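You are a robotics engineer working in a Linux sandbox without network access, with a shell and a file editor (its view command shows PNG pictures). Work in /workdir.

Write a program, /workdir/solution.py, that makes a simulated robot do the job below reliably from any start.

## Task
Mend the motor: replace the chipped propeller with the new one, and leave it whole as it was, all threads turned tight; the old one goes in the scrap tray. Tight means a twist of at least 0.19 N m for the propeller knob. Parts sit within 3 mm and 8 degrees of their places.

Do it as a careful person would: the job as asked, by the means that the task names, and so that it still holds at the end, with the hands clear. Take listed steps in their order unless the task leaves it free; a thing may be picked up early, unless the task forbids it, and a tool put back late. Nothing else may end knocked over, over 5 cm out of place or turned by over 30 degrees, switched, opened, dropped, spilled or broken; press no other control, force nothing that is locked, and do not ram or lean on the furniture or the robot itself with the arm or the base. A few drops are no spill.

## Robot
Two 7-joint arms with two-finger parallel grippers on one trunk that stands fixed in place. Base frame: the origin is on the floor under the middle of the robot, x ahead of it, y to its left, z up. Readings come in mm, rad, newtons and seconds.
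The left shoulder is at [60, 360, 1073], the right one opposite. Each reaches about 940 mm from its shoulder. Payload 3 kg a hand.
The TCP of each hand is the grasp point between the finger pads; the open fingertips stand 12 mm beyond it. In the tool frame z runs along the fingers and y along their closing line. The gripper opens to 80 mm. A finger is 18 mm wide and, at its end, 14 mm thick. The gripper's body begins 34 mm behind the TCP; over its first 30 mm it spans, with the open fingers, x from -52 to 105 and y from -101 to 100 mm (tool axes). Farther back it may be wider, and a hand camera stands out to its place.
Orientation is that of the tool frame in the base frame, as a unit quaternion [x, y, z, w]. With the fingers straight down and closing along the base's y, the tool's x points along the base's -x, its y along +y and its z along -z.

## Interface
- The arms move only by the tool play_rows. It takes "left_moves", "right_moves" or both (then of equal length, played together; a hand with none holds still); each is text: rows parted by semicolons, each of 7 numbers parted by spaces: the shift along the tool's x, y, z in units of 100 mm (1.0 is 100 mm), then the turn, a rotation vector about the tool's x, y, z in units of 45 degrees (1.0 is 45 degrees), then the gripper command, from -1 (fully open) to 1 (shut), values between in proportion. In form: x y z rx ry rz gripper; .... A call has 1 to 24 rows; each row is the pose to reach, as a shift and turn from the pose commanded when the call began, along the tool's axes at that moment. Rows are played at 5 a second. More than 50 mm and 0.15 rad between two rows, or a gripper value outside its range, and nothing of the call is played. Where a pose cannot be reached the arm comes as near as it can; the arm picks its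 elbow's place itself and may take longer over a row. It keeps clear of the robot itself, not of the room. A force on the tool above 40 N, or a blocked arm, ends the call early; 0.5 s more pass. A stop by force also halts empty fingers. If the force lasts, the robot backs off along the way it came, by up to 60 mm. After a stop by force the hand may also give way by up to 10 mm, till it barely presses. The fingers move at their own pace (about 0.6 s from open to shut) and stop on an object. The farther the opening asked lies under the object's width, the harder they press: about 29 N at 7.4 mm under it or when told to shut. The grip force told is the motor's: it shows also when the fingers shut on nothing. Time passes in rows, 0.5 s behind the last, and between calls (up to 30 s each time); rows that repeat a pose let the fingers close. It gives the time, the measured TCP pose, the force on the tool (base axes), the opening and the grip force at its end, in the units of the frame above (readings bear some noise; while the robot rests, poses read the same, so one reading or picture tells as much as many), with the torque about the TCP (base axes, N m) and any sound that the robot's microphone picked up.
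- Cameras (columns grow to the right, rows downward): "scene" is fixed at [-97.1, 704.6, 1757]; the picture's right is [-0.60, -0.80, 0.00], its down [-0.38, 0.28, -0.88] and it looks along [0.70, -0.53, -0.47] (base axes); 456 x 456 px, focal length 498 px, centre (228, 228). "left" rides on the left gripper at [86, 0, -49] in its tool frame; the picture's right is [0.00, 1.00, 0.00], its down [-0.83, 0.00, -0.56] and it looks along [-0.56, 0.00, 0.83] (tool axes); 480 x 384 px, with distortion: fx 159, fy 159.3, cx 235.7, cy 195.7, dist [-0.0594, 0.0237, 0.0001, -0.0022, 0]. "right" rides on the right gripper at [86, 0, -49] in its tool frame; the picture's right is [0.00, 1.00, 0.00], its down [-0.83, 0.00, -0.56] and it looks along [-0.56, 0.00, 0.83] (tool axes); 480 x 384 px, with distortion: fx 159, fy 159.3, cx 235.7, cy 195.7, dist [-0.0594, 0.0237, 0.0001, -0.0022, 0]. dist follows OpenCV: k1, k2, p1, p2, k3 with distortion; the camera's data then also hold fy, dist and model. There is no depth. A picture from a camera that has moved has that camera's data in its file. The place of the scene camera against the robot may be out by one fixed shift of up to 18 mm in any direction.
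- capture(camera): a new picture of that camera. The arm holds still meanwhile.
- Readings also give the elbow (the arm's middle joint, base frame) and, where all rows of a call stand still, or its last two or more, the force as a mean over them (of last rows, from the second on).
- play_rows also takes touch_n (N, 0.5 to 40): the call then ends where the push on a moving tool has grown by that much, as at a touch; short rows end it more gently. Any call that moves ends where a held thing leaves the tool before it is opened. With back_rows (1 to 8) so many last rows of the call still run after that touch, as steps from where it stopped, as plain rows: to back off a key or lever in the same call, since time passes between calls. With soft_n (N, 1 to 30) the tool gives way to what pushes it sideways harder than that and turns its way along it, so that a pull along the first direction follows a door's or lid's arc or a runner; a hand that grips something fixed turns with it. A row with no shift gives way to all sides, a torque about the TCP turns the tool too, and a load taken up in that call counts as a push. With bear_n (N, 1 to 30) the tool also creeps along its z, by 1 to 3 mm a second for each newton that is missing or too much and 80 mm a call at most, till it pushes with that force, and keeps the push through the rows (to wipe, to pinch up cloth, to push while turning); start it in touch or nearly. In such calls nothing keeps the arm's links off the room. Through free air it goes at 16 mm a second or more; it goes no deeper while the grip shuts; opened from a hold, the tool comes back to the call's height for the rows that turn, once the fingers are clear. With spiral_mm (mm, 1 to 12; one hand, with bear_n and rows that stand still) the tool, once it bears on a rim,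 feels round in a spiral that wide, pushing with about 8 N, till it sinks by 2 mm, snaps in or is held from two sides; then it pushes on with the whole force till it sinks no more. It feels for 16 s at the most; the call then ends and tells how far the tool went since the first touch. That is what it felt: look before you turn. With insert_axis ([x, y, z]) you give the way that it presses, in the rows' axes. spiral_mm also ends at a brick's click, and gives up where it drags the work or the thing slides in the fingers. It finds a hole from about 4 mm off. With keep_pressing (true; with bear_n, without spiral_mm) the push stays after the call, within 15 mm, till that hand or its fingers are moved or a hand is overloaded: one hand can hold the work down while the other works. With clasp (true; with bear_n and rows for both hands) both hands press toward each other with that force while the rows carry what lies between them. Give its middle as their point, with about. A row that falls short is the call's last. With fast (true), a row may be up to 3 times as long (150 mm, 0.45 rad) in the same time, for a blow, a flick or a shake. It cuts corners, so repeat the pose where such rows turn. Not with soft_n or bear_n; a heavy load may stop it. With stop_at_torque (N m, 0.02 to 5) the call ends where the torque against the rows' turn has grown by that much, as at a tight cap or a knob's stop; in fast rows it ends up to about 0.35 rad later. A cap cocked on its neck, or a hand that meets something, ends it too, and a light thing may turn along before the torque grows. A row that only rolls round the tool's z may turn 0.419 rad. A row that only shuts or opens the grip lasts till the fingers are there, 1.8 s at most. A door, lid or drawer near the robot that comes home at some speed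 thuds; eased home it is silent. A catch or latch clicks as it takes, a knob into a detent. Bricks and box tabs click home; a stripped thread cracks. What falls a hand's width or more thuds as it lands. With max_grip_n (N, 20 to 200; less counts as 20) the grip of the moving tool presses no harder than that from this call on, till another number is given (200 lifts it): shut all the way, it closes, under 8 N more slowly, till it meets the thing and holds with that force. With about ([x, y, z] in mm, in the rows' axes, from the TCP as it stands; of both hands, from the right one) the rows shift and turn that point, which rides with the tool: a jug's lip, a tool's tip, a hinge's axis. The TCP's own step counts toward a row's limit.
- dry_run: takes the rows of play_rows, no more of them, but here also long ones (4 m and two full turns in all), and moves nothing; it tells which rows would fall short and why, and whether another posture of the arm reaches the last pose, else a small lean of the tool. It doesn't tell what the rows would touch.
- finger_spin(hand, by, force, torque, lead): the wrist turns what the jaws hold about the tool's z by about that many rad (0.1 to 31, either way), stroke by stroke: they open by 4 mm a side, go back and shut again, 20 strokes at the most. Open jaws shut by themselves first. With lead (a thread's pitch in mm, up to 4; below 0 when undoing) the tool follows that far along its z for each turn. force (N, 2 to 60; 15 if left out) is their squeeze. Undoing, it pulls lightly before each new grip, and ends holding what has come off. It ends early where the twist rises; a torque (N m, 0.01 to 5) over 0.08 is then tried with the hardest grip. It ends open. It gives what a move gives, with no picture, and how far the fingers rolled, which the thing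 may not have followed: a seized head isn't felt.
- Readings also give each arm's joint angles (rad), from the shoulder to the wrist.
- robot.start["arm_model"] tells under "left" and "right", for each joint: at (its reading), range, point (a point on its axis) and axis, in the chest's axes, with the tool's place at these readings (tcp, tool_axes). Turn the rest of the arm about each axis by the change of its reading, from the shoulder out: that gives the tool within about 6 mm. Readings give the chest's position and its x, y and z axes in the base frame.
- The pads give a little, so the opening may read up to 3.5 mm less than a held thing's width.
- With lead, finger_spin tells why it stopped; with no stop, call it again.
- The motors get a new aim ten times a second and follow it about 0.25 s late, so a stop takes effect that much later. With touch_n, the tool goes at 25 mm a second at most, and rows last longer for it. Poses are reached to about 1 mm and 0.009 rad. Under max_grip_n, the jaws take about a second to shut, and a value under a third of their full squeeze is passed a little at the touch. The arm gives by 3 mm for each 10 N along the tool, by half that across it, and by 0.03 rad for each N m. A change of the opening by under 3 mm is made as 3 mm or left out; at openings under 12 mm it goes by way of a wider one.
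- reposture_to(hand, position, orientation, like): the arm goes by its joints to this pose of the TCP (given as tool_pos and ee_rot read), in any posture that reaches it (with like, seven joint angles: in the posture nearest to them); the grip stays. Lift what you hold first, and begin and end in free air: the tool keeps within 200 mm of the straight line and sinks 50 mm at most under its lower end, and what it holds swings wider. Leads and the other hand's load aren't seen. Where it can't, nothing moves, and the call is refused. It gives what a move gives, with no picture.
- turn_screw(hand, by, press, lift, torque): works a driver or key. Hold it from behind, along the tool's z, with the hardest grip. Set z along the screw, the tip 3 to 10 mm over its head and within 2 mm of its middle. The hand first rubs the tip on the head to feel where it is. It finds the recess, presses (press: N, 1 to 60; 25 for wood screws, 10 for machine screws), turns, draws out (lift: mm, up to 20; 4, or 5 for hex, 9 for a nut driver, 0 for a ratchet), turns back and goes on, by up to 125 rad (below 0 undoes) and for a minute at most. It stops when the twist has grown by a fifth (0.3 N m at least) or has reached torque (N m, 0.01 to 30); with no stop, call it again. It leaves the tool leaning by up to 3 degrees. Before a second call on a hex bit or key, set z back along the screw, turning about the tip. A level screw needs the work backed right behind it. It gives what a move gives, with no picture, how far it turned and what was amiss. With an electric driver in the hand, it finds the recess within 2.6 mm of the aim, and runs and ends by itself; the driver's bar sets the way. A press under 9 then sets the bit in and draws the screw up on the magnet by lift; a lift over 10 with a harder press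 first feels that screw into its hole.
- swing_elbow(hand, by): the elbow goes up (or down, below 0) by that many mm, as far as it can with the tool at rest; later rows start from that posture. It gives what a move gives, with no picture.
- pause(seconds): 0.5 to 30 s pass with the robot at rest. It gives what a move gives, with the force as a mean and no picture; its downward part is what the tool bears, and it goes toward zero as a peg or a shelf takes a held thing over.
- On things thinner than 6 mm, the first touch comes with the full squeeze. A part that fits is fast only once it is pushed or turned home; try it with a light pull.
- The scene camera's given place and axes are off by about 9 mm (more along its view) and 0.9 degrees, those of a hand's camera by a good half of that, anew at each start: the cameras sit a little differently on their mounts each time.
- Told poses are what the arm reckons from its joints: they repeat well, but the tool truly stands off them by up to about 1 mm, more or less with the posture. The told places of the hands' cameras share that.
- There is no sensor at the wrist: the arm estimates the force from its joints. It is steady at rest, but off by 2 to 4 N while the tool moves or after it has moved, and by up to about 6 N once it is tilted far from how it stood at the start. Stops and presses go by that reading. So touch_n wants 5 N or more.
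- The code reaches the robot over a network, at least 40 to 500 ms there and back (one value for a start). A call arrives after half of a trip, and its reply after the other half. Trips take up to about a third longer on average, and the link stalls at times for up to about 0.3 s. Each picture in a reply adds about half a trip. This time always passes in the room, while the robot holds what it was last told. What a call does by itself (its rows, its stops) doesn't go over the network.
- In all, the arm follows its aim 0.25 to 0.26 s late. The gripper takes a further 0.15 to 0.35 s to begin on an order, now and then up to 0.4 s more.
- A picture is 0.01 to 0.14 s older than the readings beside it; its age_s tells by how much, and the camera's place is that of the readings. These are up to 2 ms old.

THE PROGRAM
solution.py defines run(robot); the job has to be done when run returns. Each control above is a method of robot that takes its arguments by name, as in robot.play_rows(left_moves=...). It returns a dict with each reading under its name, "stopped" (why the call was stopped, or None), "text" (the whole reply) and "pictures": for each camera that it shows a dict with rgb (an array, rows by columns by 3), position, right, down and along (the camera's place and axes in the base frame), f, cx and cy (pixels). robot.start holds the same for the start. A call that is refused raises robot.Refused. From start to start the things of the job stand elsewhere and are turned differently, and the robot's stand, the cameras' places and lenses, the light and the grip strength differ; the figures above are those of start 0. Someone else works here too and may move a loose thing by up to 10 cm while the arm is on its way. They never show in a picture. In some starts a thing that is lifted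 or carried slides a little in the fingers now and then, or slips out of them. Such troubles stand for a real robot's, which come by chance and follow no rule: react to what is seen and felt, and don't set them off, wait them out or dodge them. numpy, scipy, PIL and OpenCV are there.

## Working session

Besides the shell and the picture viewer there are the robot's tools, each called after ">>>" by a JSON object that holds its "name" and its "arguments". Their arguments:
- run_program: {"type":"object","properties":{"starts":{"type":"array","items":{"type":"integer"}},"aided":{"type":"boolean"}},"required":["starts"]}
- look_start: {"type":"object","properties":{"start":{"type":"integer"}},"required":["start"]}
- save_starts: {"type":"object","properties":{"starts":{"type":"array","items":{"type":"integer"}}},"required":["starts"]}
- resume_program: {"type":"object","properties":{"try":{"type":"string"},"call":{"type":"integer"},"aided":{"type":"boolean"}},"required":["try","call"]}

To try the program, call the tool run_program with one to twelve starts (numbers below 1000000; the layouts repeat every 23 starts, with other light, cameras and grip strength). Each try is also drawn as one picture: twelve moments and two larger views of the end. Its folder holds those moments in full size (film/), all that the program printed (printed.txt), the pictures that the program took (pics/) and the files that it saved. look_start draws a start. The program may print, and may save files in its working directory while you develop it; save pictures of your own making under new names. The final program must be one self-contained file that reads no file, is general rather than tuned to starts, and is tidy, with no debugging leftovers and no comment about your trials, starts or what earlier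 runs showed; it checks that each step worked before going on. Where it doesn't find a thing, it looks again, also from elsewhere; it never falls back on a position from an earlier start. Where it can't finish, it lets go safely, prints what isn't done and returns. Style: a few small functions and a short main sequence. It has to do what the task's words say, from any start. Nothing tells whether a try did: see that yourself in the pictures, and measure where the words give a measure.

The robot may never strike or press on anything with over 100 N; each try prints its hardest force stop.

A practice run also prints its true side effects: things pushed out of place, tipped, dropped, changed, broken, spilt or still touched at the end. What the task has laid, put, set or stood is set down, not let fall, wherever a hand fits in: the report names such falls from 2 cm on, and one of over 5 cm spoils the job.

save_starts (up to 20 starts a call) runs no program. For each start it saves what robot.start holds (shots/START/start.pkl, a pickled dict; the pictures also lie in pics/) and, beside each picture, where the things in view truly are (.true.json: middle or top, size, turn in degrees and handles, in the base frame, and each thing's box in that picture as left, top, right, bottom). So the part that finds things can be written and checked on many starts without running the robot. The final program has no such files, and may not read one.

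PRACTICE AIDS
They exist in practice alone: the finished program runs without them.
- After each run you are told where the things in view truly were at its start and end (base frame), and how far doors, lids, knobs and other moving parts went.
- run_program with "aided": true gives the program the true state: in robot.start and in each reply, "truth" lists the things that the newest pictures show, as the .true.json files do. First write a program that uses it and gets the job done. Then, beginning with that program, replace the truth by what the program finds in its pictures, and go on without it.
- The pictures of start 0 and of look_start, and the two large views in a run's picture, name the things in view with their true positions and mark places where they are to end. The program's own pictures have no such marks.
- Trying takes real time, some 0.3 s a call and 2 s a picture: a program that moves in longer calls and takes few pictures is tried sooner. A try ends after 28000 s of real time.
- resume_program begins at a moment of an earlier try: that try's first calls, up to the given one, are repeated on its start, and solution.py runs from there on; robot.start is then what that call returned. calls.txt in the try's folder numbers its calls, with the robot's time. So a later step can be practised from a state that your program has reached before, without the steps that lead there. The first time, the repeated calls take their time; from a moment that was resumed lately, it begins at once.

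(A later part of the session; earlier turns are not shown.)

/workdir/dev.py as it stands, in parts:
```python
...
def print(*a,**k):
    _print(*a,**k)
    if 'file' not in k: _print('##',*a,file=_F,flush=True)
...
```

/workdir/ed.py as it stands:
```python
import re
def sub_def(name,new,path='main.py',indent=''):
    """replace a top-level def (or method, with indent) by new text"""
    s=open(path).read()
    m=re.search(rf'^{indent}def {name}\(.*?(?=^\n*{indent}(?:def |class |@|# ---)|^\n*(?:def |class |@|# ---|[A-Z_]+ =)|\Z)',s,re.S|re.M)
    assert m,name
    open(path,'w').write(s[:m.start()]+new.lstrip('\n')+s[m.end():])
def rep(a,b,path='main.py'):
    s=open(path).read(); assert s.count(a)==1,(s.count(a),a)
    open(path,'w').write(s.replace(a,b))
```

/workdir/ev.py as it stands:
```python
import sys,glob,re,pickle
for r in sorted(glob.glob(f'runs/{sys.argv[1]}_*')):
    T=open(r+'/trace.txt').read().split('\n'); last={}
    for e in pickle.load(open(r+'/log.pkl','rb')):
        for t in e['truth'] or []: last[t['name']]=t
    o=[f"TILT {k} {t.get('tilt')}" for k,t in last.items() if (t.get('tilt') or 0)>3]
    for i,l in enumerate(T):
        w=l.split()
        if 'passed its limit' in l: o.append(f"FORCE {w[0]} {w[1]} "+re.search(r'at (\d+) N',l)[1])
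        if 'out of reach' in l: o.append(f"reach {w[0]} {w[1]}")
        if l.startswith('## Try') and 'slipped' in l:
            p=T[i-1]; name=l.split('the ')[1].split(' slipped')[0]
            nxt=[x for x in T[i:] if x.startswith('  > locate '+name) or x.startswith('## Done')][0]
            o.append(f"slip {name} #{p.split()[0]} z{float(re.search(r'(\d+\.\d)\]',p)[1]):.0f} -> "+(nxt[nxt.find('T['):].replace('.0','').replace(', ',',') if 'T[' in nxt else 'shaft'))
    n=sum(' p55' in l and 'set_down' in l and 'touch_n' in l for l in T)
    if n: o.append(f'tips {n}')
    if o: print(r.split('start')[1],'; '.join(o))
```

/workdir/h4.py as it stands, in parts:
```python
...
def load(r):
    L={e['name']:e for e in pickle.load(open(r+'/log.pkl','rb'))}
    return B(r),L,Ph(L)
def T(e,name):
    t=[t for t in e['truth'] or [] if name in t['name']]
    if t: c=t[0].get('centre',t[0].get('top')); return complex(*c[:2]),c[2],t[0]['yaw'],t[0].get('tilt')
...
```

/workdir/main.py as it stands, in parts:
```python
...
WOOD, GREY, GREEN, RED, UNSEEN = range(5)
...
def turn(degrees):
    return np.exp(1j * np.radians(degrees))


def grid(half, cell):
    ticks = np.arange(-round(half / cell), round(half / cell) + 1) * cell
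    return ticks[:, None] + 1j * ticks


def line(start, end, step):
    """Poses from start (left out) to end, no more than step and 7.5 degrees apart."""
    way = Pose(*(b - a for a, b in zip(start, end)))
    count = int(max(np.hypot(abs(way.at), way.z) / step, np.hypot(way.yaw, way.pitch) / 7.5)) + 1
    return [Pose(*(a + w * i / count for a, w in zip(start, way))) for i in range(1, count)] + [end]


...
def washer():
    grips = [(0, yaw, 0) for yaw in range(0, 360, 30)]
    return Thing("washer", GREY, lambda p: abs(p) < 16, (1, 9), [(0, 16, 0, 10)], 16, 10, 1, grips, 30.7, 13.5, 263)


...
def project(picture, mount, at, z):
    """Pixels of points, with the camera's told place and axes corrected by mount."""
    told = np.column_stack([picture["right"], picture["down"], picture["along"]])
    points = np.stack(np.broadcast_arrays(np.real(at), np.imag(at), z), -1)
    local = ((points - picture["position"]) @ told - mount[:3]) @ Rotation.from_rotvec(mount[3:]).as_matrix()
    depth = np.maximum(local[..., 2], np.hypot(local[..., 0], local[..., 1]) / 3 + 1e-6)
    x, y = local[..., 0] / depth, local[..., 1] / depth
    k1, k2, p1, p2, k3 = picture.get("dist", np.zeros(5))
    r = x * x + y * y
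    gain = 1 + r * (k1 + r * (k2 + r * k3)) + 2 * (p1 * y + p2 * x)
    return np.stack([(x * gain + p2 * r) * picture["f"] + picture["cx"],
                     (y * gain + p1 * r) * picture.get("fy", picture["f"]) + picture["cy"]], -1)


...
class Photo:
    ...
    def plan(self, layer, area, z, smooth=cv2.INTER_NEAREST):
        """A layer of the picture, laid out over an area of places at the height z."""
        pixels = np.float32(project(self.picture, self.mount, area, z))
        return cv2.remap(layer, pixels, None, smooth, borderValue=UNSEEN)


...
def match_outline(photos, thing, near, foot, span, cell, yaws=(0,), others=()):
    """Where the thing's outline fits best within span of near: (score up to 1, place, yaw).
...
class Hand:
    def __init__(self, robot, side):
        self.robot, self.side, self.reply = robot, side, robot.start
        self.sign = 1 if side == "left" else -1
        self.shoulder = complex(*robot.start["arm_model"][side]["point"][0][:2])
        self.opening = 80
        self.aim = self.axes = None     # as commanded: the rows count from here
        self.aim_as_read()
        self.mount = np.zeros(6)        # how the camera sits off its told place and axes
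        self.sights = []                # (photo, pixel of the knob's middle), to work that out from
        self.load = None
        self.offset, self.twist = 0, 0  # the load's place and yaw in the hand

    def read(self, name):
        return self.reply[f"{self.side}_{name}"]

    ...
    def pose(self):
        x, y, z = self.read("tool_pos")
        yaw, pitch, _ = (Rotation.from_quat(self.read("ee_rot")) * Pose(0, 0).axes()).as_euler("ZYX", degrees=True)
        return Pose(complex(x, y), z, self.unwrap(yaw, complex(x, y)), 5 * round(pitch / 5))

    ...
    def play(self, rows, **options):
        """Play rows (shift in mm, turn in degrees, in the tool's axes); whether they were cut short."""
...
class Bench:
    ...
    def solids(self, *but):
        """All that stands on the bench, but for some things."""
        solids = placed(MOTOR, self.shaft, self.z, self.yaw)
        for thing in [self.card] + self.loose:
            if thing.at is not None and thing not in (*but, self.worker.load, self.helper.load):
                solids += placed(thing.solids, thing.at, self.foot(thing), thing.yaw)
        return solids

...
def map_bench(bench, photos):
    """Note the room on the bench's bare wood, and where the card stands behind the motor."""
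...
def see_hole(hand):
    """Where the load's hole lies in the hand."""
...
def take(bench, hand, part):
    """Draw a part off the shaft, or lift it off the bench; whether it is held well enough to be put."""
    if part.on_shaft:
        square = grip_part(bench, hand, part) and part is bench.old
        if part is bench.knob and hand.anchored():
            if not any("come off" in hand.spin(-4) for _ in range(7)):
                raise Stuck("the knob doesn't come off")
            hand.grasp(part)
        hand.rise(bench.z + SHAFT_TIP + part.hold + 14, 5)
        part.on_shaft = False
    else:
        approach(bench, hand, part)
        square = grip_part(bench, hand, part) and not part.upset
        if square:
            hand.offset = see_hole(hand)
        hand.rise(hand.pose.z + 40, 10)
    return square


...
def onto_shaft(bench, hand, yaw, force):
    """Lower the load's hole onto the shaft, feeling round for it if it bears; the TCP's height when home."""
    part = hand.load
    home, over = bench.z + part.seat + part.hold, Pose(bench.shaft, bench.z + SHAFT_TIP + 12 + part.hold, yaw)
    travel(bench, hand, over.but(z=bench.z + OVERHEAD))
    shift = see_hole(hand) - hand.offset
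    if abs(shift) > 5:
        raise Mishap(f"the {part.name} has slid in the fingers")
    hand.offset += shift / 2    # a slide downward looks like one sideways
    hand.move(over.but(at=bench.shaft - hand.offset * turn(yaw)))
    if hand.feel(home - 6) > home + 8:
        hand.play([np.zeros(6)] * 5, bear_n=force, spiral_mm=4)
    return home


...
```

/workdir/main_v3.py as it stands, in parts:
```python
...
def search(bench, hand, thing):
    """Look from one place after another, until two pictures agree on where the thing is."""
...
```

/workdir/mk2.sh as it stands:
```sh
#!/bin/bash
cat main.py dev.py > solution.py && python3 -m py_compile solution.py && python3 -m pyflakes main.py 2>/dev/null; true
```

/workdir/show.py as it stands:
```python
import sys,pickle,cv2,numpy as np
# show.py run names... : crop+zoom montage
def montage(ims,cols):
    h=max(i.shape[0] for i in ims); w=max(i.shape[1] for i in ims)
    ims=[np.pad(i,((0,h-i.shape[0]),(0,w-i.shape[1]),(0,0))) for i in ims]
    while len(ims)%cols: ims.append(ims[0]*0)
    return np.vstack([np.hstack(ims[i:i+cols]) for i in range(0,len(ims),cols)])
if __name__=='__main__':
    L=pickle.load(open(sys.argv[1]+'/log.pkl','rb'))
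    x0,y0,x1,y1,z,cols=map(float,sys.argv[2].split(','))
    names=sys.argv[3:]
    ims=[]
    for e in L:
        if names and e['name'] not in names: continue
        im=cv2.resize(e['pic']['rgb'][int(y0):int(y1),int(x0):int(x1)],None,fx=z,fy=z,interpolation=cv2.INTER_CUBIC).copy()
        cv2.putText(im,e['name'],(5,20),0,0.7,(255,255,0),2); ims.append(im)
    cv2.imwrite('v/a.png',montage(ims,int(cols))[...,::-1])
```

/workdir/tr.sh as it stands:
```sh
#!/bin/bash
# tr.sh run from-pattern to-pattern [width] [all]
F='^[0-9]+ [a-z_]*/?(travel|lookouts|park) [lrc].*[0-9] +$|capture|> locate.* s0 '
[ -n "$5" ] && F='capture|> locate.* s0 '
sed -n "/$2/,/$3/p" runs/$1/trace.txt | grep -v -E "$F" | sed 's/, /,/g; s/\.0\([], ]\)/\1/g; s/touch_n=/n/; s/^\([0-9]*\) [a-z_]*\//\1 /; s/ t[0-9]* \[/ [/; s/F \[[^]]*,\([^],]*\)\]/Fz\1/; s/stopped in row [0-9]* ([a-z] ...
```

```bash
cd /workdir && cat > e1.py <<'EOF'
from ed import *
rep("""        self.offset, self.twist = 0, 0  # the load's place and yaw in the hand
""","""        self.offset, self.twist = 0, 0  # the load's place and yaw in the hand
        self.hole = 0                   # where its hole showed when it was taken
""")
rep("""            hand.offset = see_hole(hand)
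""","""            hand.hole = see_hole(hand)
            hand.offset = complex(hand.offset.real, hand.hole.imag)     # the jaws shift it along their line
""")
rep("""    shift = see_hole(hand) - hand.offset
""","""    shift = see_hole(hand) - hand.hole
""")
rep("""    hand.offset += shift / 2    # a slide downward looks like one sideways
""","""    hand.offset += shift - shift.real / 2       # a slide downward looks like one towards the camera
""")
rep("""        hand.play([np.zeros(6)] * 5, bear_n=force, spiral_mm=4)
    return home""","""        hand.play([np.zeros(6)] * 5, bear_n=force, spiral_mm=4)
    hand.offset = (bench.shaft - hand.pose.at) / turn(hand.pose.yaw)
    return home""")
EOF
python3 e1.py; ./mk2.sh
```

```text
(no output)
```

>>> {"name": "run_program", "arguments": {"starts": [49,50,51,52,53,54,55,56,57,58,59,60], "aided": true}}

```text
start 49: the program ran to its end; ended at 773 s after 203 calls; force stops 0; side effects: none; picture: runs/022_start49/film.png
truly, at the start (base frame, mm): new propeller middle [592.0, 180.0, 760.0], turned 110.0 degrees; anode washer middle [679.0, -63.0, 1008.0], turned -97.0 degrees; propeller knob middle [679.0, -66.0, 1022.0], turned -97.0 degrees; chipped propeller middle [679.0, -63.0, 983.0], turned -97.0 degrees; scrap tray top [623.0, -357.0, 744.0], turned -113.0 degrees
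truly, at the end (base frame, mm): new propeller middle [679.0, -63.0, 983.0], turned 82.0 degrees; anode washer middle [679.0, -63.0, 1008.0], turned -100.0 degrees; propeller knob middle [682.0, -62.0, 1022.0], turned 22.0 degrees; chipped propeller middle [623.0, -354.0, 764.0], turned -108.0 degrees; scrap tray top [623.0, -357.0, 744.0], turned -113.0 degrees
Done: find the things.
Done: take the knob off.
Done: take the washer off.
Done: scrap the chipped propeller.
Done: fit the new propeller.
Done: put the washer back.
Done: screw the knob on tight.

start 50: the program ran to its end; ended at 761 s after 205 calls; force stops 0; side effects: none; picture: runs/022_start50/film.png
truly, at the start (base frame, mm): new propeller middle [690.0, 300.0, 760.0], turned -157.0 degrees; anode washer middle [720.0, 86.0, 1008.0], turned -87.0 degrees; propeller knob middle [720.0, 83.0, 1022.0], turned -87.0 degrees; chipped propeller middle [720.0, 86.0, 983.0], turned -87.0 degrees; scrap tray top [622.0, -166.0, 744.0], turned -80.0 degrees
truly, at the end (base frame, mm): new propeller middle [720.0, 86.0, 983.0], turned 92.0 degrees; anode washer middle [720.0, 85.0, 1008.0], turned -79.0 degrees; propeller knob middle [717.0, 87.0, 1022.0], turned 157.0 degrees; chipped propeller middle [627.0, -174.0, 764.0], turned -76.0 degrees; scrap tray top [622.0, -166.0, 744.0], turned -80.0 degrees
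Done: find the things.
Done: take the knob off.
Done: take the washer off.
Done: scrap the chipped propeller.
Done: fit the new propeller.
Done: put the washer back.
Done: screw the knob on tight.

start 51: the program ran to its end; ended at 792 s after 225 calls; force stops 0; side effects: none; picture: runs/022_start51/film.png
truly, at the start (base frame, mm): new propeller middle [742.0, 87.0, 760.0], turned 58.0 degrees; anode washer middle [693.0, -112.0, 1008.0], turned -91.0 degrees; propeller knob middle [693.0, -115.0, 1022.0], turned -91.0 degrees; chipped propeller middle [693.0, -112.0, 983.0], turned -91.0 degrees; scrap tray top [657.0, -434.0, 744.0], turned -107.0 degrees
truly, at the end (base frame, mm): new propeller middle [694.0, -112.0, 983.0], turned -91.0 degrees; anode washer middle [693.0, -112.0, 1008.0], turned -91.0 degrees; propeller knob middle [696.0, -111.0, 1022.0], turned 26.0 degrees; chipped propeller middle [661.0, -436.0, 764.0], turned -103.0 degrees; scrap tray top [657.0, -434.0, 744.0], turned -107.0 degrees
Done: find the things.
Done: take the knob off.
Done: take the washer off.
Done: scrap the chipped propeller.
Done: fit the new propeller.
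Done: put the washer back.
Done: screw the knob on tight.

start 52: the program ran to its end; ended at 729 s after 213 calls; force stops 0; side effects: none; picture: runs/022_start52/film.png
truly, at the start (base frame, mm): new propeller middle [607.0, 139.0, 760.0], turned 175.0 degrees; anode washer middle [693.0, -18.0, 1008.0], turned -87.0 degrees; propeller knob middle [693.0, -21.0, 1022.0], turned -87.0 degrees; chipped propeller middle [693.0, -18.0, 983.0], turned -87.0 degrees; scrap tray top [642.0, -247.0, 744.0], turned -94.0 degrees
truly, at the end (base frame, mm): new propeller middle [693.0, -18.0, 983.0], turned -87.0 degrees; anode washer middle [693.0, -18.0, 1008.0], turned -57.0 degrees; propeller knob middle [695.0, -16.0, 1022.0], turned 29.0 degrees; chipped propeller middle [647.0, -250.0, 764.0], turned -89.0 degrees; scrap tray top [642.0, -247.0, 744.0], turned -94.0 degrees
Done: find the things.
Done: take the knob off.
Done: take the washer off.
Done: scrap the chipped propeller.
Done: fit the new propeller.
Done: put the washer back.
Done: screw the knob on tight.

start 53: the program ran to its end; ended at 834 s after 249 calls; force stops 0; side effects: none; picture: runs/022_start53/film.png
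truly, at the start (base frame, mm): new propeller middle [666.0, 226.0, 760.0], turned 11.0 degrees; anode washer middle [733.0, 50.0, 1008.0], turned -91.0 degrees; propeller knob middle [733.0, 47.0, 1022.0], turned -91.0 degrees; chipped propeller middle [733.0, 50.0, 983.0], turned -91.0 degrees; scrap tray top [671.0, -253.0, 744.0], turned -118.0 degrees
truly, at the end (base frame, mm): new propeller middle [733.0, 49.0, 983.0], turned 88.0 degrees; anode washer middle [733.0, 50.0, 1008.0], turned -122.0 degrees; propeller knob middle [733.0, 47.0, 1022.0], turned -90.0 degrees; chipped propeller middle [671.0, -257.0, 764.0], turned -114.0 degrees; scrap tray top [671.0, -253.0, 744.0], turned -118.0 degrees
Done: find the things.
Done: take the knob off.
Done: take the washer off.
Done: scrap the chipped propeller.
Trying again: the new propeller has slid in the fingers.
Done: fit the new propeller.
Done: put the washer back.
Done: screw the knob on tight.

start 54: the program ran to its end; ended at 892 s after 282 calls; force stops 0; side effects: none; picture: runs/022_start54/film.png
truly, at the start (base frame, mm): new propeller middle [536.0, 385.0, 760.0], turned 134.0 degrees; anode washer middle [676.0, 90.0, 1008.0], turned -84.0 degrees; propeller knob middle [677.0, 87.0, 1022.0], turned -84.0 degrees; chipped propeller middle [676.0, 90.0, 983.0], turned -84.0 degrees; scrap tray top [629.0, -203.0, 744.0], turned -95.0 degrees
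truly, at the end (base frame, mm): new propeller middle [676.0, 90.0, 983.0], turned 94.0 degrees; anode washer middle [676.0, 90.0, 1008.0], turned -86.0 degrees; propeller knob middle [674.0, 92.0, 1022.0], turned 138.0 degrees; chipped propeller middle [628.0, -204.0, 764.0], turned -91.0 degrees; scrap tray top [629.0, -203.0, 744.0], turned -95.0 degrees
Done: find the things.
Trying again: the knob slipped out of the fingers.
Done: take the knob off.
Trying again: the washer slipped out of the fingers.
Done: take the washer off.
Done: scrap the chipped propeller.
Done: fit the new propeller.
Done: put the washer back.
Trying again: the knob has slid in the fingers.
Done: screw the knob on tight.

start 55: the program ran to its end; ended at 893 s after 268 calls; force stops 0; side effects: prop old was dropped, not set down; picture: runs/022_start55/film.png
truly, at the start (base frame, mm): new propeller middle [636.0, 269.0, 760.0], turned -6.0 degrees; anode washer middle [690.0, 90.0, 1008.0], turned -83.0 degrees; propeller knob middle [690.0, 87.0, 1022.0], turned -83.0 degrees; chipped propeller middle [690.0, 90.0, 983.0], turned -83.0 degrees; scrap tray top [696.0, -148.0, 744.0], turned -96.0 degrees
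truly, at the end (base frame, mm): new propeller middle [690.0, 90.0, 983.0], turned -85.0 degrees; anode washer middle [689.0, 90.0, 1008.0], turned -84.0 degrees; propeller knob middle [687.0, 91.0, 1022.0], turned 156.0 degrees; chipped propeller middle [696.0, -150.0, 764.0], turned -92.0 degrees; scrap tray top [695.0, -148.0, 744.0], turned -97.0 degrees
Done: find the things.
Done: take the knob off.
Done: take the washer off.
Trying again: the chipped propeller slipped out of the fingers.
Done: scrap the chipped propeller.
Done: fit the new propeller.
Done: put the washer back.
Done: screw the knob on tight.

start 56: the program ran to its end; ended at 838 s after 243 calls; force stops 0; side effects: none; picture: runs/022_start56/film.png
truly, at the start (base frame, mm): new propeller middle [775.0, 189.0, 760.0], turned 106.0 degrees; anode washer middle [738.0, -29.0, 1008.0], turned -88.0 degrees; propeller knob middle [739.0, -32.0, 1022.0], turned -88.0 degrees; chipped propeller middle [738.0, -29.0, 983.0], turned -88.0 degrees; scrap tray top [666.0, -278.0, 744.0], turned -113.0 degrees
truly, at the end (base frame, mm): new propeller middle [738.0, -29.0, 983.0], turned -88.0 degrees; anode washer middle [738.0, -29.0, 1008.0], turned -60.0 degrees; propeller knob middle [741.0, -27.0, 1022.0], turned 31.0 degrees; chipped propeller middle [663.0, -277.0, 764.0], turned -109.0 degrees; scrap tray top [666.0, -278.0, 744.0], turned -113.0 degrees
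Done: find the things.
Done: take the knob off.
Done: take the washer off.
Done: scrap the chipped propeller.
Done: fit the new propeller.
Trying again: the washer slipped out of the fingers.
Done: put the washer back.
Done: screw the knob on tight.

start 57: the program ran to its end; ended at 864 s after 249 calls; force stops 0; side effects: none; picture: runs/022_start57/film.png
truly, at the start (base frame, mm): new propeller middle [711.0, 277.0, 760.0], turned -170.0 degrees; anode washer middle [715.0, 7.0, 1008.0], turned -94.0 degrees; propeller knob middle [715.0, 4.0, 1022.0], turned -94.0 degrees; chipped propeller middle [715.0, 7.0, 983.0], turned -94.0 degrees; scrap tray top [614.0, -206.0, 744.0], turned -96.0 degrees
truly, at the end (base frame, mm): new propeller middle [715.0, 7.0, 983.0], turned 86.0 degrees; anode washer middle [715.0, 7.0, 1008.0], turned -124.0 degrees; propeller knob middle [718.0, 8.0, 1022.0], turned 27.0 degrees; chipped propeller middle [613.0, -205.0, 764.0], turned -92.0 degrees; scrap tray top [614.0, -206.0, 744.0], turned -96.0 degrees
Done: find the things.
Done: take the knob off.
Done: take the washer off.
Done: scrap the chipped propeller.
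Done: fit the new propeller.
Done: put the washer back.
Done: screw the knob on tight.

start 58: the program ran to its end; ended at 805 s after 229 calls; force stops 0; side effects: none; picture: runs/022_start58/film.png
truly, at the start (base frame, mm): new propeller middle [632.0, 438.0, 760.0], turned -126.0 degrees; anode washer middle [709.0, 100.0, 1008.0], turned -85.0 degrees; propeller knob middle [710.0, 97.0, 1022.0], turned -85.0 degrees; chipped propeller middle [709.0, 100.0, 983.0], turned -85.0 degrees; scrap tray top [714.0, -204.0, 744.0], turned -97.0 degrees
truly, at the end (base frame, mm): new propeller middle [710.0, 100.0, 983.0], turned 95.0 degrees; anode washer middle [710.0, 100.0, 1008.0], turned -111.0 degrees; propeller knob middle [707.0, 101.0, 1022.0], turned 157.0 degrees; chipped propeller middle [715.0, -203.0, 764.0], turned -92.0 degrees; scrap tray top [714.0, -204.0, 744.0], turned -97.0 degrees
Done: find the things.
Done: take the knob off.
Done: take the washer off.
Done: scrap the chipped propeller.
Done: fit the new propeller.
Done: put the washer back.
Done: screw the knob on tight.

start 59: the program ran to its end; ended at 944 s after 363 calls; force stops 0; side effects: none; picture: runs/022_start59/film.png
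truly, at the start (base frame, mm): new propeller middle [694.0, 454.0, 760.0], turned -25.0 degrees; anode washer middle [699.0, 127.0, 1008.0], turned -84.0 degrees; propeller knob middle [700.0, 124.0, 1022.0], turned -84.0 degrees; chipped propeller middle [699.0, 127.0, 983.0], turned -84.0 degrees; scrap tray top [610.0, -101.0, 744.0], turned -96.0 degrees
truly, at the end (base frame, mm): new propeller middle [659.0, 416.0, 769.0], turned -48.0 degrees; anode washer middle [531.0, 275.0, 745.0], turned -107.0 degrees; propeller knob middle [592.0, 299.0, 748.0], turned -2.0 degrees; chipped propeller middle [612.0, -100.0, 764.0], turned -92.0 degrees; scrap tray top [610.0, -101.0, 744.0], turned -96.0 degrees
Done: find the things.
Done: take the knob off.
Done: take the washer off.
Done: scrap the chipped propeller.
Trying again: the new propeller slipped out of the fingers.
Trying again: the new propeller isn't where it was seen.
Trying again: the new propeller isn't where it was seen.
Trying again: the new propeller isn't where it was seen.
Trying again: the new propeller isn't where it was seen.
Trying again: the left hand fell short.
Trying again: the left hand fell short.
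Trying again: the left hand fell short.
Trying again: the left hand fell short.
Trying again: the left hand fell short.
Trying again: the left hand fell short.
Trying again: the left hand fell short.
Trying again: the left hand fell short.
Trying again: the left hand fell short.
Trying again: the left hand fell short.
Trying again: the left hand fell short.
Stopped: too many tries with the new propeller. Not done: fit the new propeller, put the washer back, screw the knob on tight.

start 60: the program ran to its end; ended at 768 s after 222 calls; force stops 0; side effects: none; picture: runs/022_start60/film.png
truly, at the start (base frame, mm): new propeller middle [598.0, 13.0, 760.0], turned 86.0 degrees; anode washer middle [732.0, -83.0, 1008.0], turned -93.0 degrees; propeller knob middle [732.0, -86.0, 1022.0], turned -93.0 degrees; chipped propeller middle [732.0, -83.0, 983.0], turned -93.0 degrees; scrap tray top [637.0, -355.0, 744.0], turned -100.0 degrees
truly, at the end (base frame, mm): new propeller middle [732.0, -83.0, 983.0], turned 87.0 degrees; anode washer middle [733.0, -83.0, 1008.0], turned -155.0 degrees; propeller knob middle [732.0, -86.0, 1022.0], turned -93.0 degrees; chipped propeller middle [637.0, -356.0, 764.0], turned -96.0 degrees; scrap tray top [637.0, -355.0, 744.0], turned -100.0 degrees
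Done: find the things.
Done: take the knob off.
Done: take the washer off.
Done: scrap the chipped propeller.
Done: fit the new propeller.
Done: put the washer back.
Trying again: the knob slipped out of the fingers.
Done: screw the knob on tight.
```

```bash
cd /workdir; python3 ev.py 022; ./tr.sh 022_start55 'Done: take the washer' 'Done: scrap' 150 all | grep -E "T\[|##|heard" | grep -v "knob\|washer\|new prop" | tail -32;  ./tr.sh 022_start59 'slipped' 'fell short' 170 all | grep -E "new prop|reach" | (head -12; echo ...; tail -8)
```

```text
54 slip knob #55 z1055 -> shaft; slip washer #83 z1052 -> shaft
55 slip chipped propeller #109 z951 -> T[662,-150,765] y-72 t1
56 slip washer #156 z792 -> T[573,-108,745] y-60 t0
59 TILT new propeller 88; slip new propeller #110 z1080 -> T[659,416,769] y-48 t88; reach 219 lookouts/travel; reach 220 lookouts/travel; reach 221 lookouts/travel; reach 222 lookouts/travel; reach 233 lookouts/travel; reach 234 lookouts/travel; reach 235 lookouts/travel; reach 236 lookouts/travel; reach 247 lookouts/travel; reach 248 lookouts/travel; reach 249 lookouts/travel; reach 250 lookouts/travel; reach 261 lookouts/travel; reach 262 lookouts/travel; reach 263 lookouts/travel; reach 264 lookouts/travel; reach 275 lookouts/travel; reach 276 lookouts/travel; reach 277 lookouts/travel; reach 278 lookouts/travel; reach 289 lookouts/travel; reach 290 lookouts/travel; reach 291 lookouts/travel; reach 292 lookouts/travel; reach 303 lookouts/travel; reach 304 lookouts/travel; reach 305 lookouts/travel; reach 306 lookouts/travel; reach 317 lookouts/travel; reach 318 lookouts/travel; reach 319 lookouts/travel; reach 320 lookouts/travel; reach 331 lookouts/travel; reach 332 lookouts/travel; reach 333 lookouts/travel; reach 334 lookouts/travel; reach 345 lookouts/travel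; reach 346 lookouts/travel; reach 347 lookouts/travel; reach 348 lookouts/travel; reach 359 lookouts/travel; reach 360 lookouts/travel; reach 361 lookouts/travel; reach 362 lookouts/travel
60 slip knob #162 z792 -> T[581,-153,748] y133 t0
89 set_down l [511.1,71.9,774.9] y-84.4 Fz0 w 54 36.8 n7 ['touch'] T[511,71,760] y-84 t0
90 set_down l [511.2,71.7,774.9] y-84.4 Fz0.6 w 54 36.6 n7 ['touch'] T[511,71,760] y-84 t0
 > locate chipped propeller True n1 s130 [0.78] (554.5,9.8) y-80.2 T[551,5,760] y-83 t0
 > inspect chipped propeller True bore [0.09] (554.5,9.8) y-80.2 T[551,5,760] y-83 t0
 > inspect chipped propeller True bore [0.64] (551.5,7.0) y-84 T[551,5,760] y-83 t0
 > see_hole bore 0.61 offset (0.8,1.0) T[551,6,760] y-83 t0
106 take r [551.3,6.5,816.5] y65.6 Fz-2.9 w 54 36.8 T[551,5,801] y-83 t0
107 travel r [550.9,7.3,1079.9] y65.7 Fz-2.2 w 54 36.9 T[550,6,1064] y-83 t0
108 travel r [694.6,-150.4,1081] y56.5 Fz0.7 w 53.7 36 T[694,-152,1058] y-94 t1
109 travel r [694.6,-149.8,951.2] y56.5 Fz2.2 w 38.7 0.1 ['heard: thud',': the held thing left the tool'] T[660,-150,765] y-69 t2
## Trying again: the chipped propeller slipped out of the fingers.
 > locate chipped propeller True n2 s600 [0.71] (663.1,-154.8) y-72 T[662,-150,765] y-72 t1
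 > inspect chipped propeller True bore [0.63] (662.1,-142.6) y-74.5 T[662,-150,765] y-72 t1
 > inspect chipped propeller True bore [0.72] (662.3,-144.0) y-74.2 T[662,-150,765] y-72 t1
127 take r [662.8,-143.9,820] y75.6 Fz-0.7 w 54 37.2 T[662,-149,804] y-73 t1
128 travel r [683.4,-164.8,820.5] y75.7 Fz2.2 w 54 37.4 T[682,-170,804] y-73 t1
129 travel r [683.7,-165,849.6] y75.7 Fz-0.1 w 54 37.2 T[682,-170,834] y-73 t1
130 travel r [530.1,28.5,848.4] y65.7 Fz-1.7 w 54 37.1 T[528,23,832] y-83 t1
131 travel r [529.6,29.2,818.7] y65.7 Fz-0.8 w 54 37 T[527,24,803] y-83 t1
132 set_down r [529.7,29.2,775.9] y65.8 Fz-0.7 w 54 37.4 n7 ['touch'] T[527,24,760] y-83 t0
133 set_down r [530.3,28.6,776.1] y65.7 Fz-0.2 w 54 37 n7 ['touch'] T[528,23,760] y-83 t0
 > inspect chipped propeller True bore [0.66] (528.2,24.8) y-84.7 T[528,23,760] y-83 t0
 > see_hole bore 0.62 offset (2.8,0.6) T[527,24,760] y-84 t0
144 take r [528.2,24.6,814.9] y65.2 Fz-1.2 w 54 36.8 T[528,24,800] y-84 t0
145 travel r [530.1,22.5,1080.1] y65.2 Fz-2.2 w 54 37.3 T[530,22,1065] y-84 t0
146 travel r [697.3,-151.9,1077.1] y56.9 Fz-0.5 w 54 37.3 T[697,-153,1062] y-92 t0
147 travel r [695.3,-150,836.3] y56.9 Fz1.1 w 54 36.7 T[695,-151,821] y-92 t0
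148 travel r [695.1,-150.2,838.3] y56.9 Fz0.3 w 54 37.6 T[695,-151,823] y-92 t0
150 set_down r [695.7,-149.6,779.2] y56.9 Fz0.8 w 54 36.8 n7 ['touch'] T[695,-151,764] y-92 t0
151 set_down r [695.8,-149.6,779.1] y57 Fz1.2 w 54 37.3 n7 ['touch'] T[695,-151,764] y-92 t0
 > locate scrap tray True n2 s600 [0.7] (694.6,-149.8) y-96 T[695,-148,744] y-97 tNone
## Done: scrap the chipped propeller.
## Trying again: the new propeller slipped out of the fingers.
 > locate new propeller False n2 s600 [0.29] (694.3,453.7) y-25.5 T[659,416,769] y-48 t88
 > locate new propeller False n3 s600 [0.36] (694.3,453.7) y-25.5 T[659,416,769] y-48 t88
 > locate new propeller False n4 s600 [0.36] (694.3,453.7) y-25.5 T[659,416,769] y-48 t88
 > locate new propeller False n5 s600 [0.36] (694.3,453.7) y-25.5 T[659,416,769] y-48 t88
 > locate new propeller True n6 s600 [0.51] (622.2,473.8) y-51.5 T[659,416,769] y-48 t88
 > hover new propeller (622.2,473.8) y-52 p0 gap 107
 > locate new propeller True n1 s130 [0.58] (696.6,363.0) y-48.5 T[659,416,769] y-48 t88
 > inspect new propeller True bore [0.18] (696.6,363.0) y-48.5 T[659,416,769] y-48 t88
 > hover new propeller (696.6,363.0) y-48 p0 gap 37
 > locate new propeller True n1 s130 [0.59] (617.2,463.6) y-43.5 T[659,416,769] y-48 t88
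 > inspect new propeller True bore [0.2] (617.2,463.6) y-43.5 T[659,416,769] y-48 t88
...
 > locate new propeller False n2 s600 [0.42] (701.4,376.5) y-42.5 T[659,416,769] y-48 t88
 > locate new propeller False n3 s600 [0.42] (701.4,376.5) y-42.5 T[659,416,769] y-48 t88
 > locate new propeller False n4 s600 [0.42] (701.4,376.5) y-42.5 T[659,416,769] y-48 t88
 > locate new propeller False n5 s600 [0.42] (701.4,376.5) y-42.5 T[659,416,769] y-48 t88
219 travel l [738.8,101.3,1120.6] y0.1 Fz1.1 w 79.9 0.1 ['left hand out of reach,approached as far as the arm can: row 5 (row 5: joint 1 at its end (1 is at the shoulder)
220 travel l [737.6,99.9,1120.4] y-0 Fz1.7 w 79.9 0.1 ['left hand out of reach,approached as far as the arm can: row 1 (row 1: joint 1 at its end (1 is at the shoulder); 
221 travel l [737.8,98.8,1120.4] y-0 Fz1.2 w 79.9 0 ['left hand out of reach,approached as far as the arm can: row 1 (row 1: joint 1 at its end (1 is at the shoulder); sh
222 travel l [737,97.7,1120.5] y-0 Fz0.5 w 79.9 0.1 ['left hand out of reach,approached as far as the arm can: row 1 (row 1: joint 1 at its end (1 is at the shoulder); sh
```

```bash
cd /workdir && sed -i "s/if 'out of reach' in l: o.append(f\"reach {w\[0\]} {w\[1\]}\")/if 'out of reach' in l and not any('reach' in x for x in o): o.append(f\"reach {w[0]} {w[1]}\")/" ev.py; cat > c4.py <<'EOF'
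import glob,re
for r in sorted(glob.glob('runs/01[67]*')+glob.glob('runs/02*')):
    try: T=open(r+'/trace.txt').read().split('\n')
    except: continue
    for i,l in enumerate(T):
        if l.startswith('## Try') and 'propeller slipped' in l:
            o=[]
            for p in T[i-2::-1]:
                m=re.search(r'\[[-\d.]+, [-\d.]+, ([\d.]+)\].* w ([\d.]+) ([\d.]+).*T\[[-\d.]+, [-\d.]+, ([\d.]+)\]',p)
                if m: o.append(f'{float(m[1])-float(m[4])-15:.0f}')
                elif 'grip_part' in p: break
            print(r[5:],l[21:26],'sunk in grip:',o[::-1])
EOF
python3 c4.py; cat runs/022_start55/printed.txt | head -3; ls runs/022_start55; sed -n '108,110p' runs/022_start55/calls.txt | cut -c1-200; grep "^219 " runs/022_start59/trace.txt; grep -E "^21[4-8] " runs/022_start59/trace.txt | cut -c1-80; python3 - <<'EOF'
import pickle
for e in pickle.load(open('/workdir/runs/022_start59/log.pkl','rb')):
    if e['name'] in ('40','42','118','120','124','126','128','212','214','216','218') and e['side']=='left': print(e['name'],e['rep']['left_tool_pos'],e['rep']['left_joint angles'],e['rep']['left_elbow'])
s=pickle.load(open('/workdir/shots/0/start.pkl','rb')); print(s['arm_model']['left']['range'])
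EOF
```

```text
016_start0 new p sunk in grip: ['-0']
016_start16 new p sunk in grip: []
016_start18 new p sunk in grip: ['1', '0']
016_start21 new p sunk in grip: ['-0', '0']
017_start39 new p sunk in grip: ['-1', '-0']
017_start39 new p sunk in grip: []
021_start32 chipp sunk in grip: []
021_start39 new p sunk in grip: ['-0']
021_start42 new p sunk in grip: ['-1']
022_start55 chipp sunk in grip: ['0', '1', '8']
022_start59 new p sunk in grip: ['1']
Done: find the things.
Done: take the knob off.
Done: take the washer off.
bench.pkl
calls.txt
film
film.png
log.pkl
pics
printed.txt
solution.py
trace.txt
108 428.5 s play_rows
109 430.6 s play_rows
110 432.3 s play_rows
219 lookouts/travel l t654 [738.8, 101.3, 1120.6] y0.1 F [0.1, 0.2, 1.1] Tz 0.14 w 79.9 0.1  ['left hand out of reach, approached as far as the arm can: row 5 (row 5: joint 1 at its end (1 is at the shoulder); short by 7.0 mm'] 
214 survey/lookouts capture left
215 lookouts/travel l t645 [598.9, 498.4, 1120.7] y0.0 F [0.6, 0.1, 0.8] Tz -0.1
216 survey/lookouts capture left
217 lookouts/travel l t649 [746.0, 252.9, 1120.6] y0.2 F [-0.5, 0.6, -0.8] Tz 0.
218 survey/lookouts capture left
118 [441.4, 99.7, 1120.1] [0.408, -0.304, 0.175, 2.267, 0.058, 1.168, 0.555] [39.0, 353.9, 1399.0]
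120 [600.0, 497.1, 1120.4] [0.063, -0.005, -0.311, 1.948, 0.0, 1.197, -0.246] [138.1, 380.0, 1389.0]
124 [735.3, 32.1, 1120.6] [0.492, 0.764, -0.082, 0.806, 0.058, 1.571, 0.435] [308.0, 235.2, 1244.0]
212 [588.2, -56.1, 1121.3] [1.264, 0.478, -0.777, 1.424, 0.335, 1.374, 0.483] [175.1, 189.0, 1325.9]
214 [440.0, 99.9, 1121.0] [1.445, -0.424, -0.749, 2.258, -0.305, 1.213, 0.852] [105.9, 441.9, 1386.1]
216 [598.9, 498.4, 1120.7] [1.424, -0.503, -1.463, 1.92, -0.511, 1.318, 0.117] [120.0, 515.0, 1354.0]
218 [746.0, 252.9, 1120.6] [2.569, -0.742, -2.005, 1.269, -0.658, 1.518, 0.482] [301.9, 425.8, 1283.1]
[[-2.86234, 2.86234], [-1.72788, 1.72788], [-2.86234, 2.86234], [0.10472, 3.03687], [-2.86234, 2.86234], [-0.57596, 3.12414], [-3.64774, 2.07694]]
```

```bash
cd /workdir && grep -E "^(108|109|110) " runs/022_start59/trace.txt | cut -c1-230; python3 - <<'EOF'
from h4 import *
from show import montage
b,L,P=load('runs/022_start59'); ims=[]
ks=[k for k,e in L.items() if 111<int(k)<140]
for k in ks[:4]+ks[-4:]:
    e=L[k]; u,v=np.int32(project(e['pic'],e['mount'],659+416j,769)); h=60 if 'look' in e['who'] else 120
    im=cv2.resize(cv2.getRectSubPix(e['pic']['rgb'],(2*h,2*h),(float(u),float(v))),(300,300),interpolation=cv2.INTER_CUBIC); cv2.putText(im,k,(3,12),0,.4,(255,255,0)); ims.append(im)
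cv2.imwrite('v/a.png',montage(ims,4)[...,::-1])
EOF
```

```text
108 take/see_hole capture left
109 take l t425 [694.1, 453.9, 816.3] y-25.5 F [-0.3, 1.1, -2.5] Tz 0.05 w 53.8 35.3   T[694.0, 454.0, 800.0] y-25.0 t0
110 onto_shaft/travel l t427 [693.1, 454.7, 1080.4] y-25.5 F [0.3, 1.9, 0.1] Tz -0.08 w 20.7 0.0  ['heard: thud', 'stopped in row 8 (left hand): the held thing left the tool; the commanded pose is now the measured one'] T[671.0, 4
```

View /workdir/v/a.png

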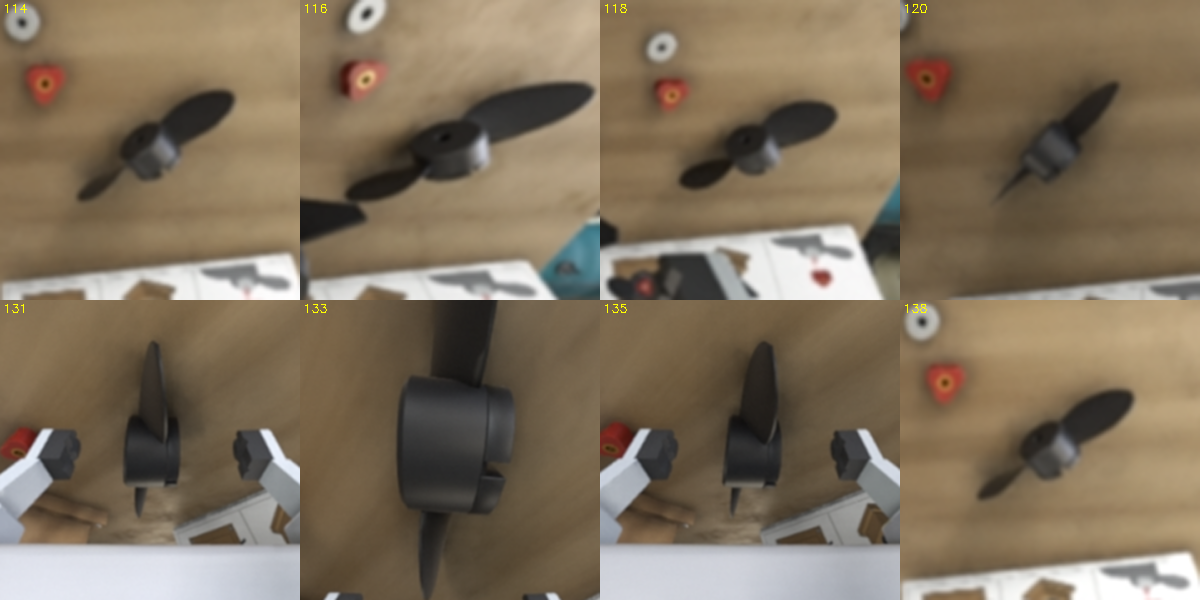

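```bash
cd /workdir
python3 - <<'EOF'
from h4 import *
from show import montage
b,L,P=load('runs/022_start59'); ims=[]
A=659+416j+grid(120,.75)[:,80:-80]*turn(-48)
for k in (114,116,118,120,122,133):
    im=P[k].plan(P[k].picture['rgb'],A,769,cv2.INTER_CUBIC); c=P[k].plan(P[k].colours,A,769)
    im=np.uint8(255*(im/255)**.7); cv2.drawContours(im,cv2.findContours(np.uint8(c==GREY),1,1)[0],-1,(0,255,0))
    cv2.rectangle(im,(80-27,160-36),(80+27,160+36),(255,0,0)); cv2.line(im,(80,0),(80,320),(255,0,0))
    cp=P[k].picture['position']; q=(complex(*cp[:2])-659-416j)/turn(-48)
    cv2.putText(im,f'{k} {q.real:.0f} {q.imag:.0f} {cp[2]-769:.0f}',(3,12),0,.4,(255,255,0)); ims.append(im)
cv2.imwrite('v/a.png',montage(ims,6)[...,::-1])
EOF
```

```text
(no output)
```

View /workdir/v/a.png

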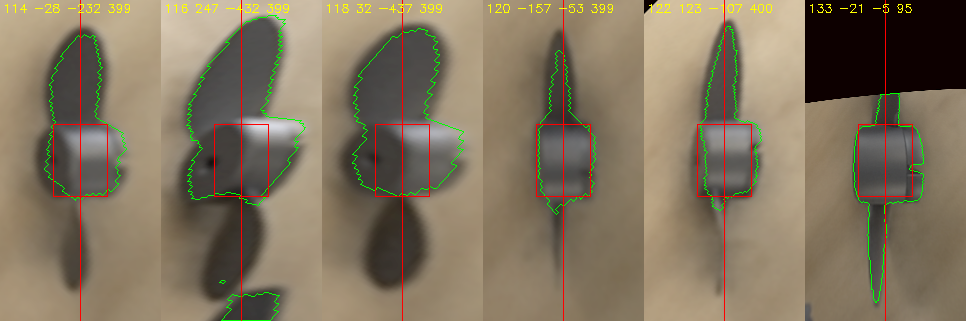

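```bash
cd /workdir && cat > c5.py <<'EOF'
from h4 import *
def side(t,l,w): return replace(t,outline=lambda p:(abs(p.real)<27)&(abs(p.imag)<20)|(abs(p.real)<l)&(abs(p.imag)<w),levels=(29,))
def fit(b,ph,sh,near,span):
    o=b.solids(b.new,b.tray); _,at,y=match_outline(ph,sh,near,b.z,span,5,np.arange(0,180,15),o); return match_outline(ph,sh,at,b.z,8,1.5,y+np.arange(-15,15),o)
for r,sets in (('022_start59',[(114,116),(114,116,118,120),(114,116,118,120,122),(120,),(122,),(133,),(131,)]),('016_start18',None),('021_start42',None),('017_start39',None)):
    b,L,P=load('runs/'+r); ks=[k for k,e in L.items() if 'lookouts' in e['who']]
    map_bench(b,[P[k] for k in ks[:2]])
    if sets: b.old.on_shaft=False; t=T(L['116'],'chipped'); b.old.at,b.old.yaw=t[0],t[2]; b.washer.on_shaft=False; b.washer.at=T(L['114'],'washer')[0]
    for s in sets or [ks[:2],ks[:1]]:
        t=T(L[str(s[0])],'new') or T(L[str(ks[1])],'new'); o=f'{r[4:]} {s}'
        for sh in (b.new,side(b.new,70,3),side(b.new,50,4)):
            sc,at,y=fit(b,[P[k] for k in s],sh,*((b.shaft,600) if len(s)>1 else (t[0],70))); o+=f' | {sc:.2f} d{abs(at-t[0]):.0f} y{(y-t[2]+90)%180-90:.0f}'
        print(o)
EOF
python3 c5.py
```

```text
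start59 (114, 116) | 0.29 d63 y2 | 0.60 d5 y-54 | 0.60 d3 y-60
start59 (114, 116, 118, 120) | 0.37 d69 y-2 | 0.64 d2 y17 | 0.63 d4 y-29
start59 (114, 116, 118, 120, 122) | 0.37 d69 y-2 | 0.78 d4 y3 | 0.79 d4 y3
start59 (120,) | 0.01 d59 y17 | 0.83 d2 y3 | 0.85 d4 y3
start59 (122,) | 0.12 d74 y21 | 0.78 d6 y3 | 0.78 d5 y6
start59 (133,) | 0.57 d62 y9 | 0.82 d4 y-6 | 0.83 d4 y-5
start59 (131,) | 0.47 d65 y5 | 0.64 d30 y-9 | 0.57 d43 y-61
start18 ['43', '45'] | 0.79 d3 y-1 | 0.65 d64 y-38 | 0.68 d67 y-36
start18 ['43'] | 0.82 d3 y0 | 0.66 d64 y-37 | 0.69 d65 y-23
start42 ['43', '45'] | 0.66 d10 y0 | 0.66 d65 y-18 | 0.65 d67 y-23
start42 ['43'] | 0.63 d10 y-2 | 0.64 d7 y-70 | 0.69 d68 y-31
start39 ['43', '45'] | 0.75 d3 y-1 | 0.64 d68 y-40 | 0.68 d69 y-25
start39 ['43'] | 0.72 d6 y-1 | 0.70 d71 y-14 | 0.78 d74 y-25
```

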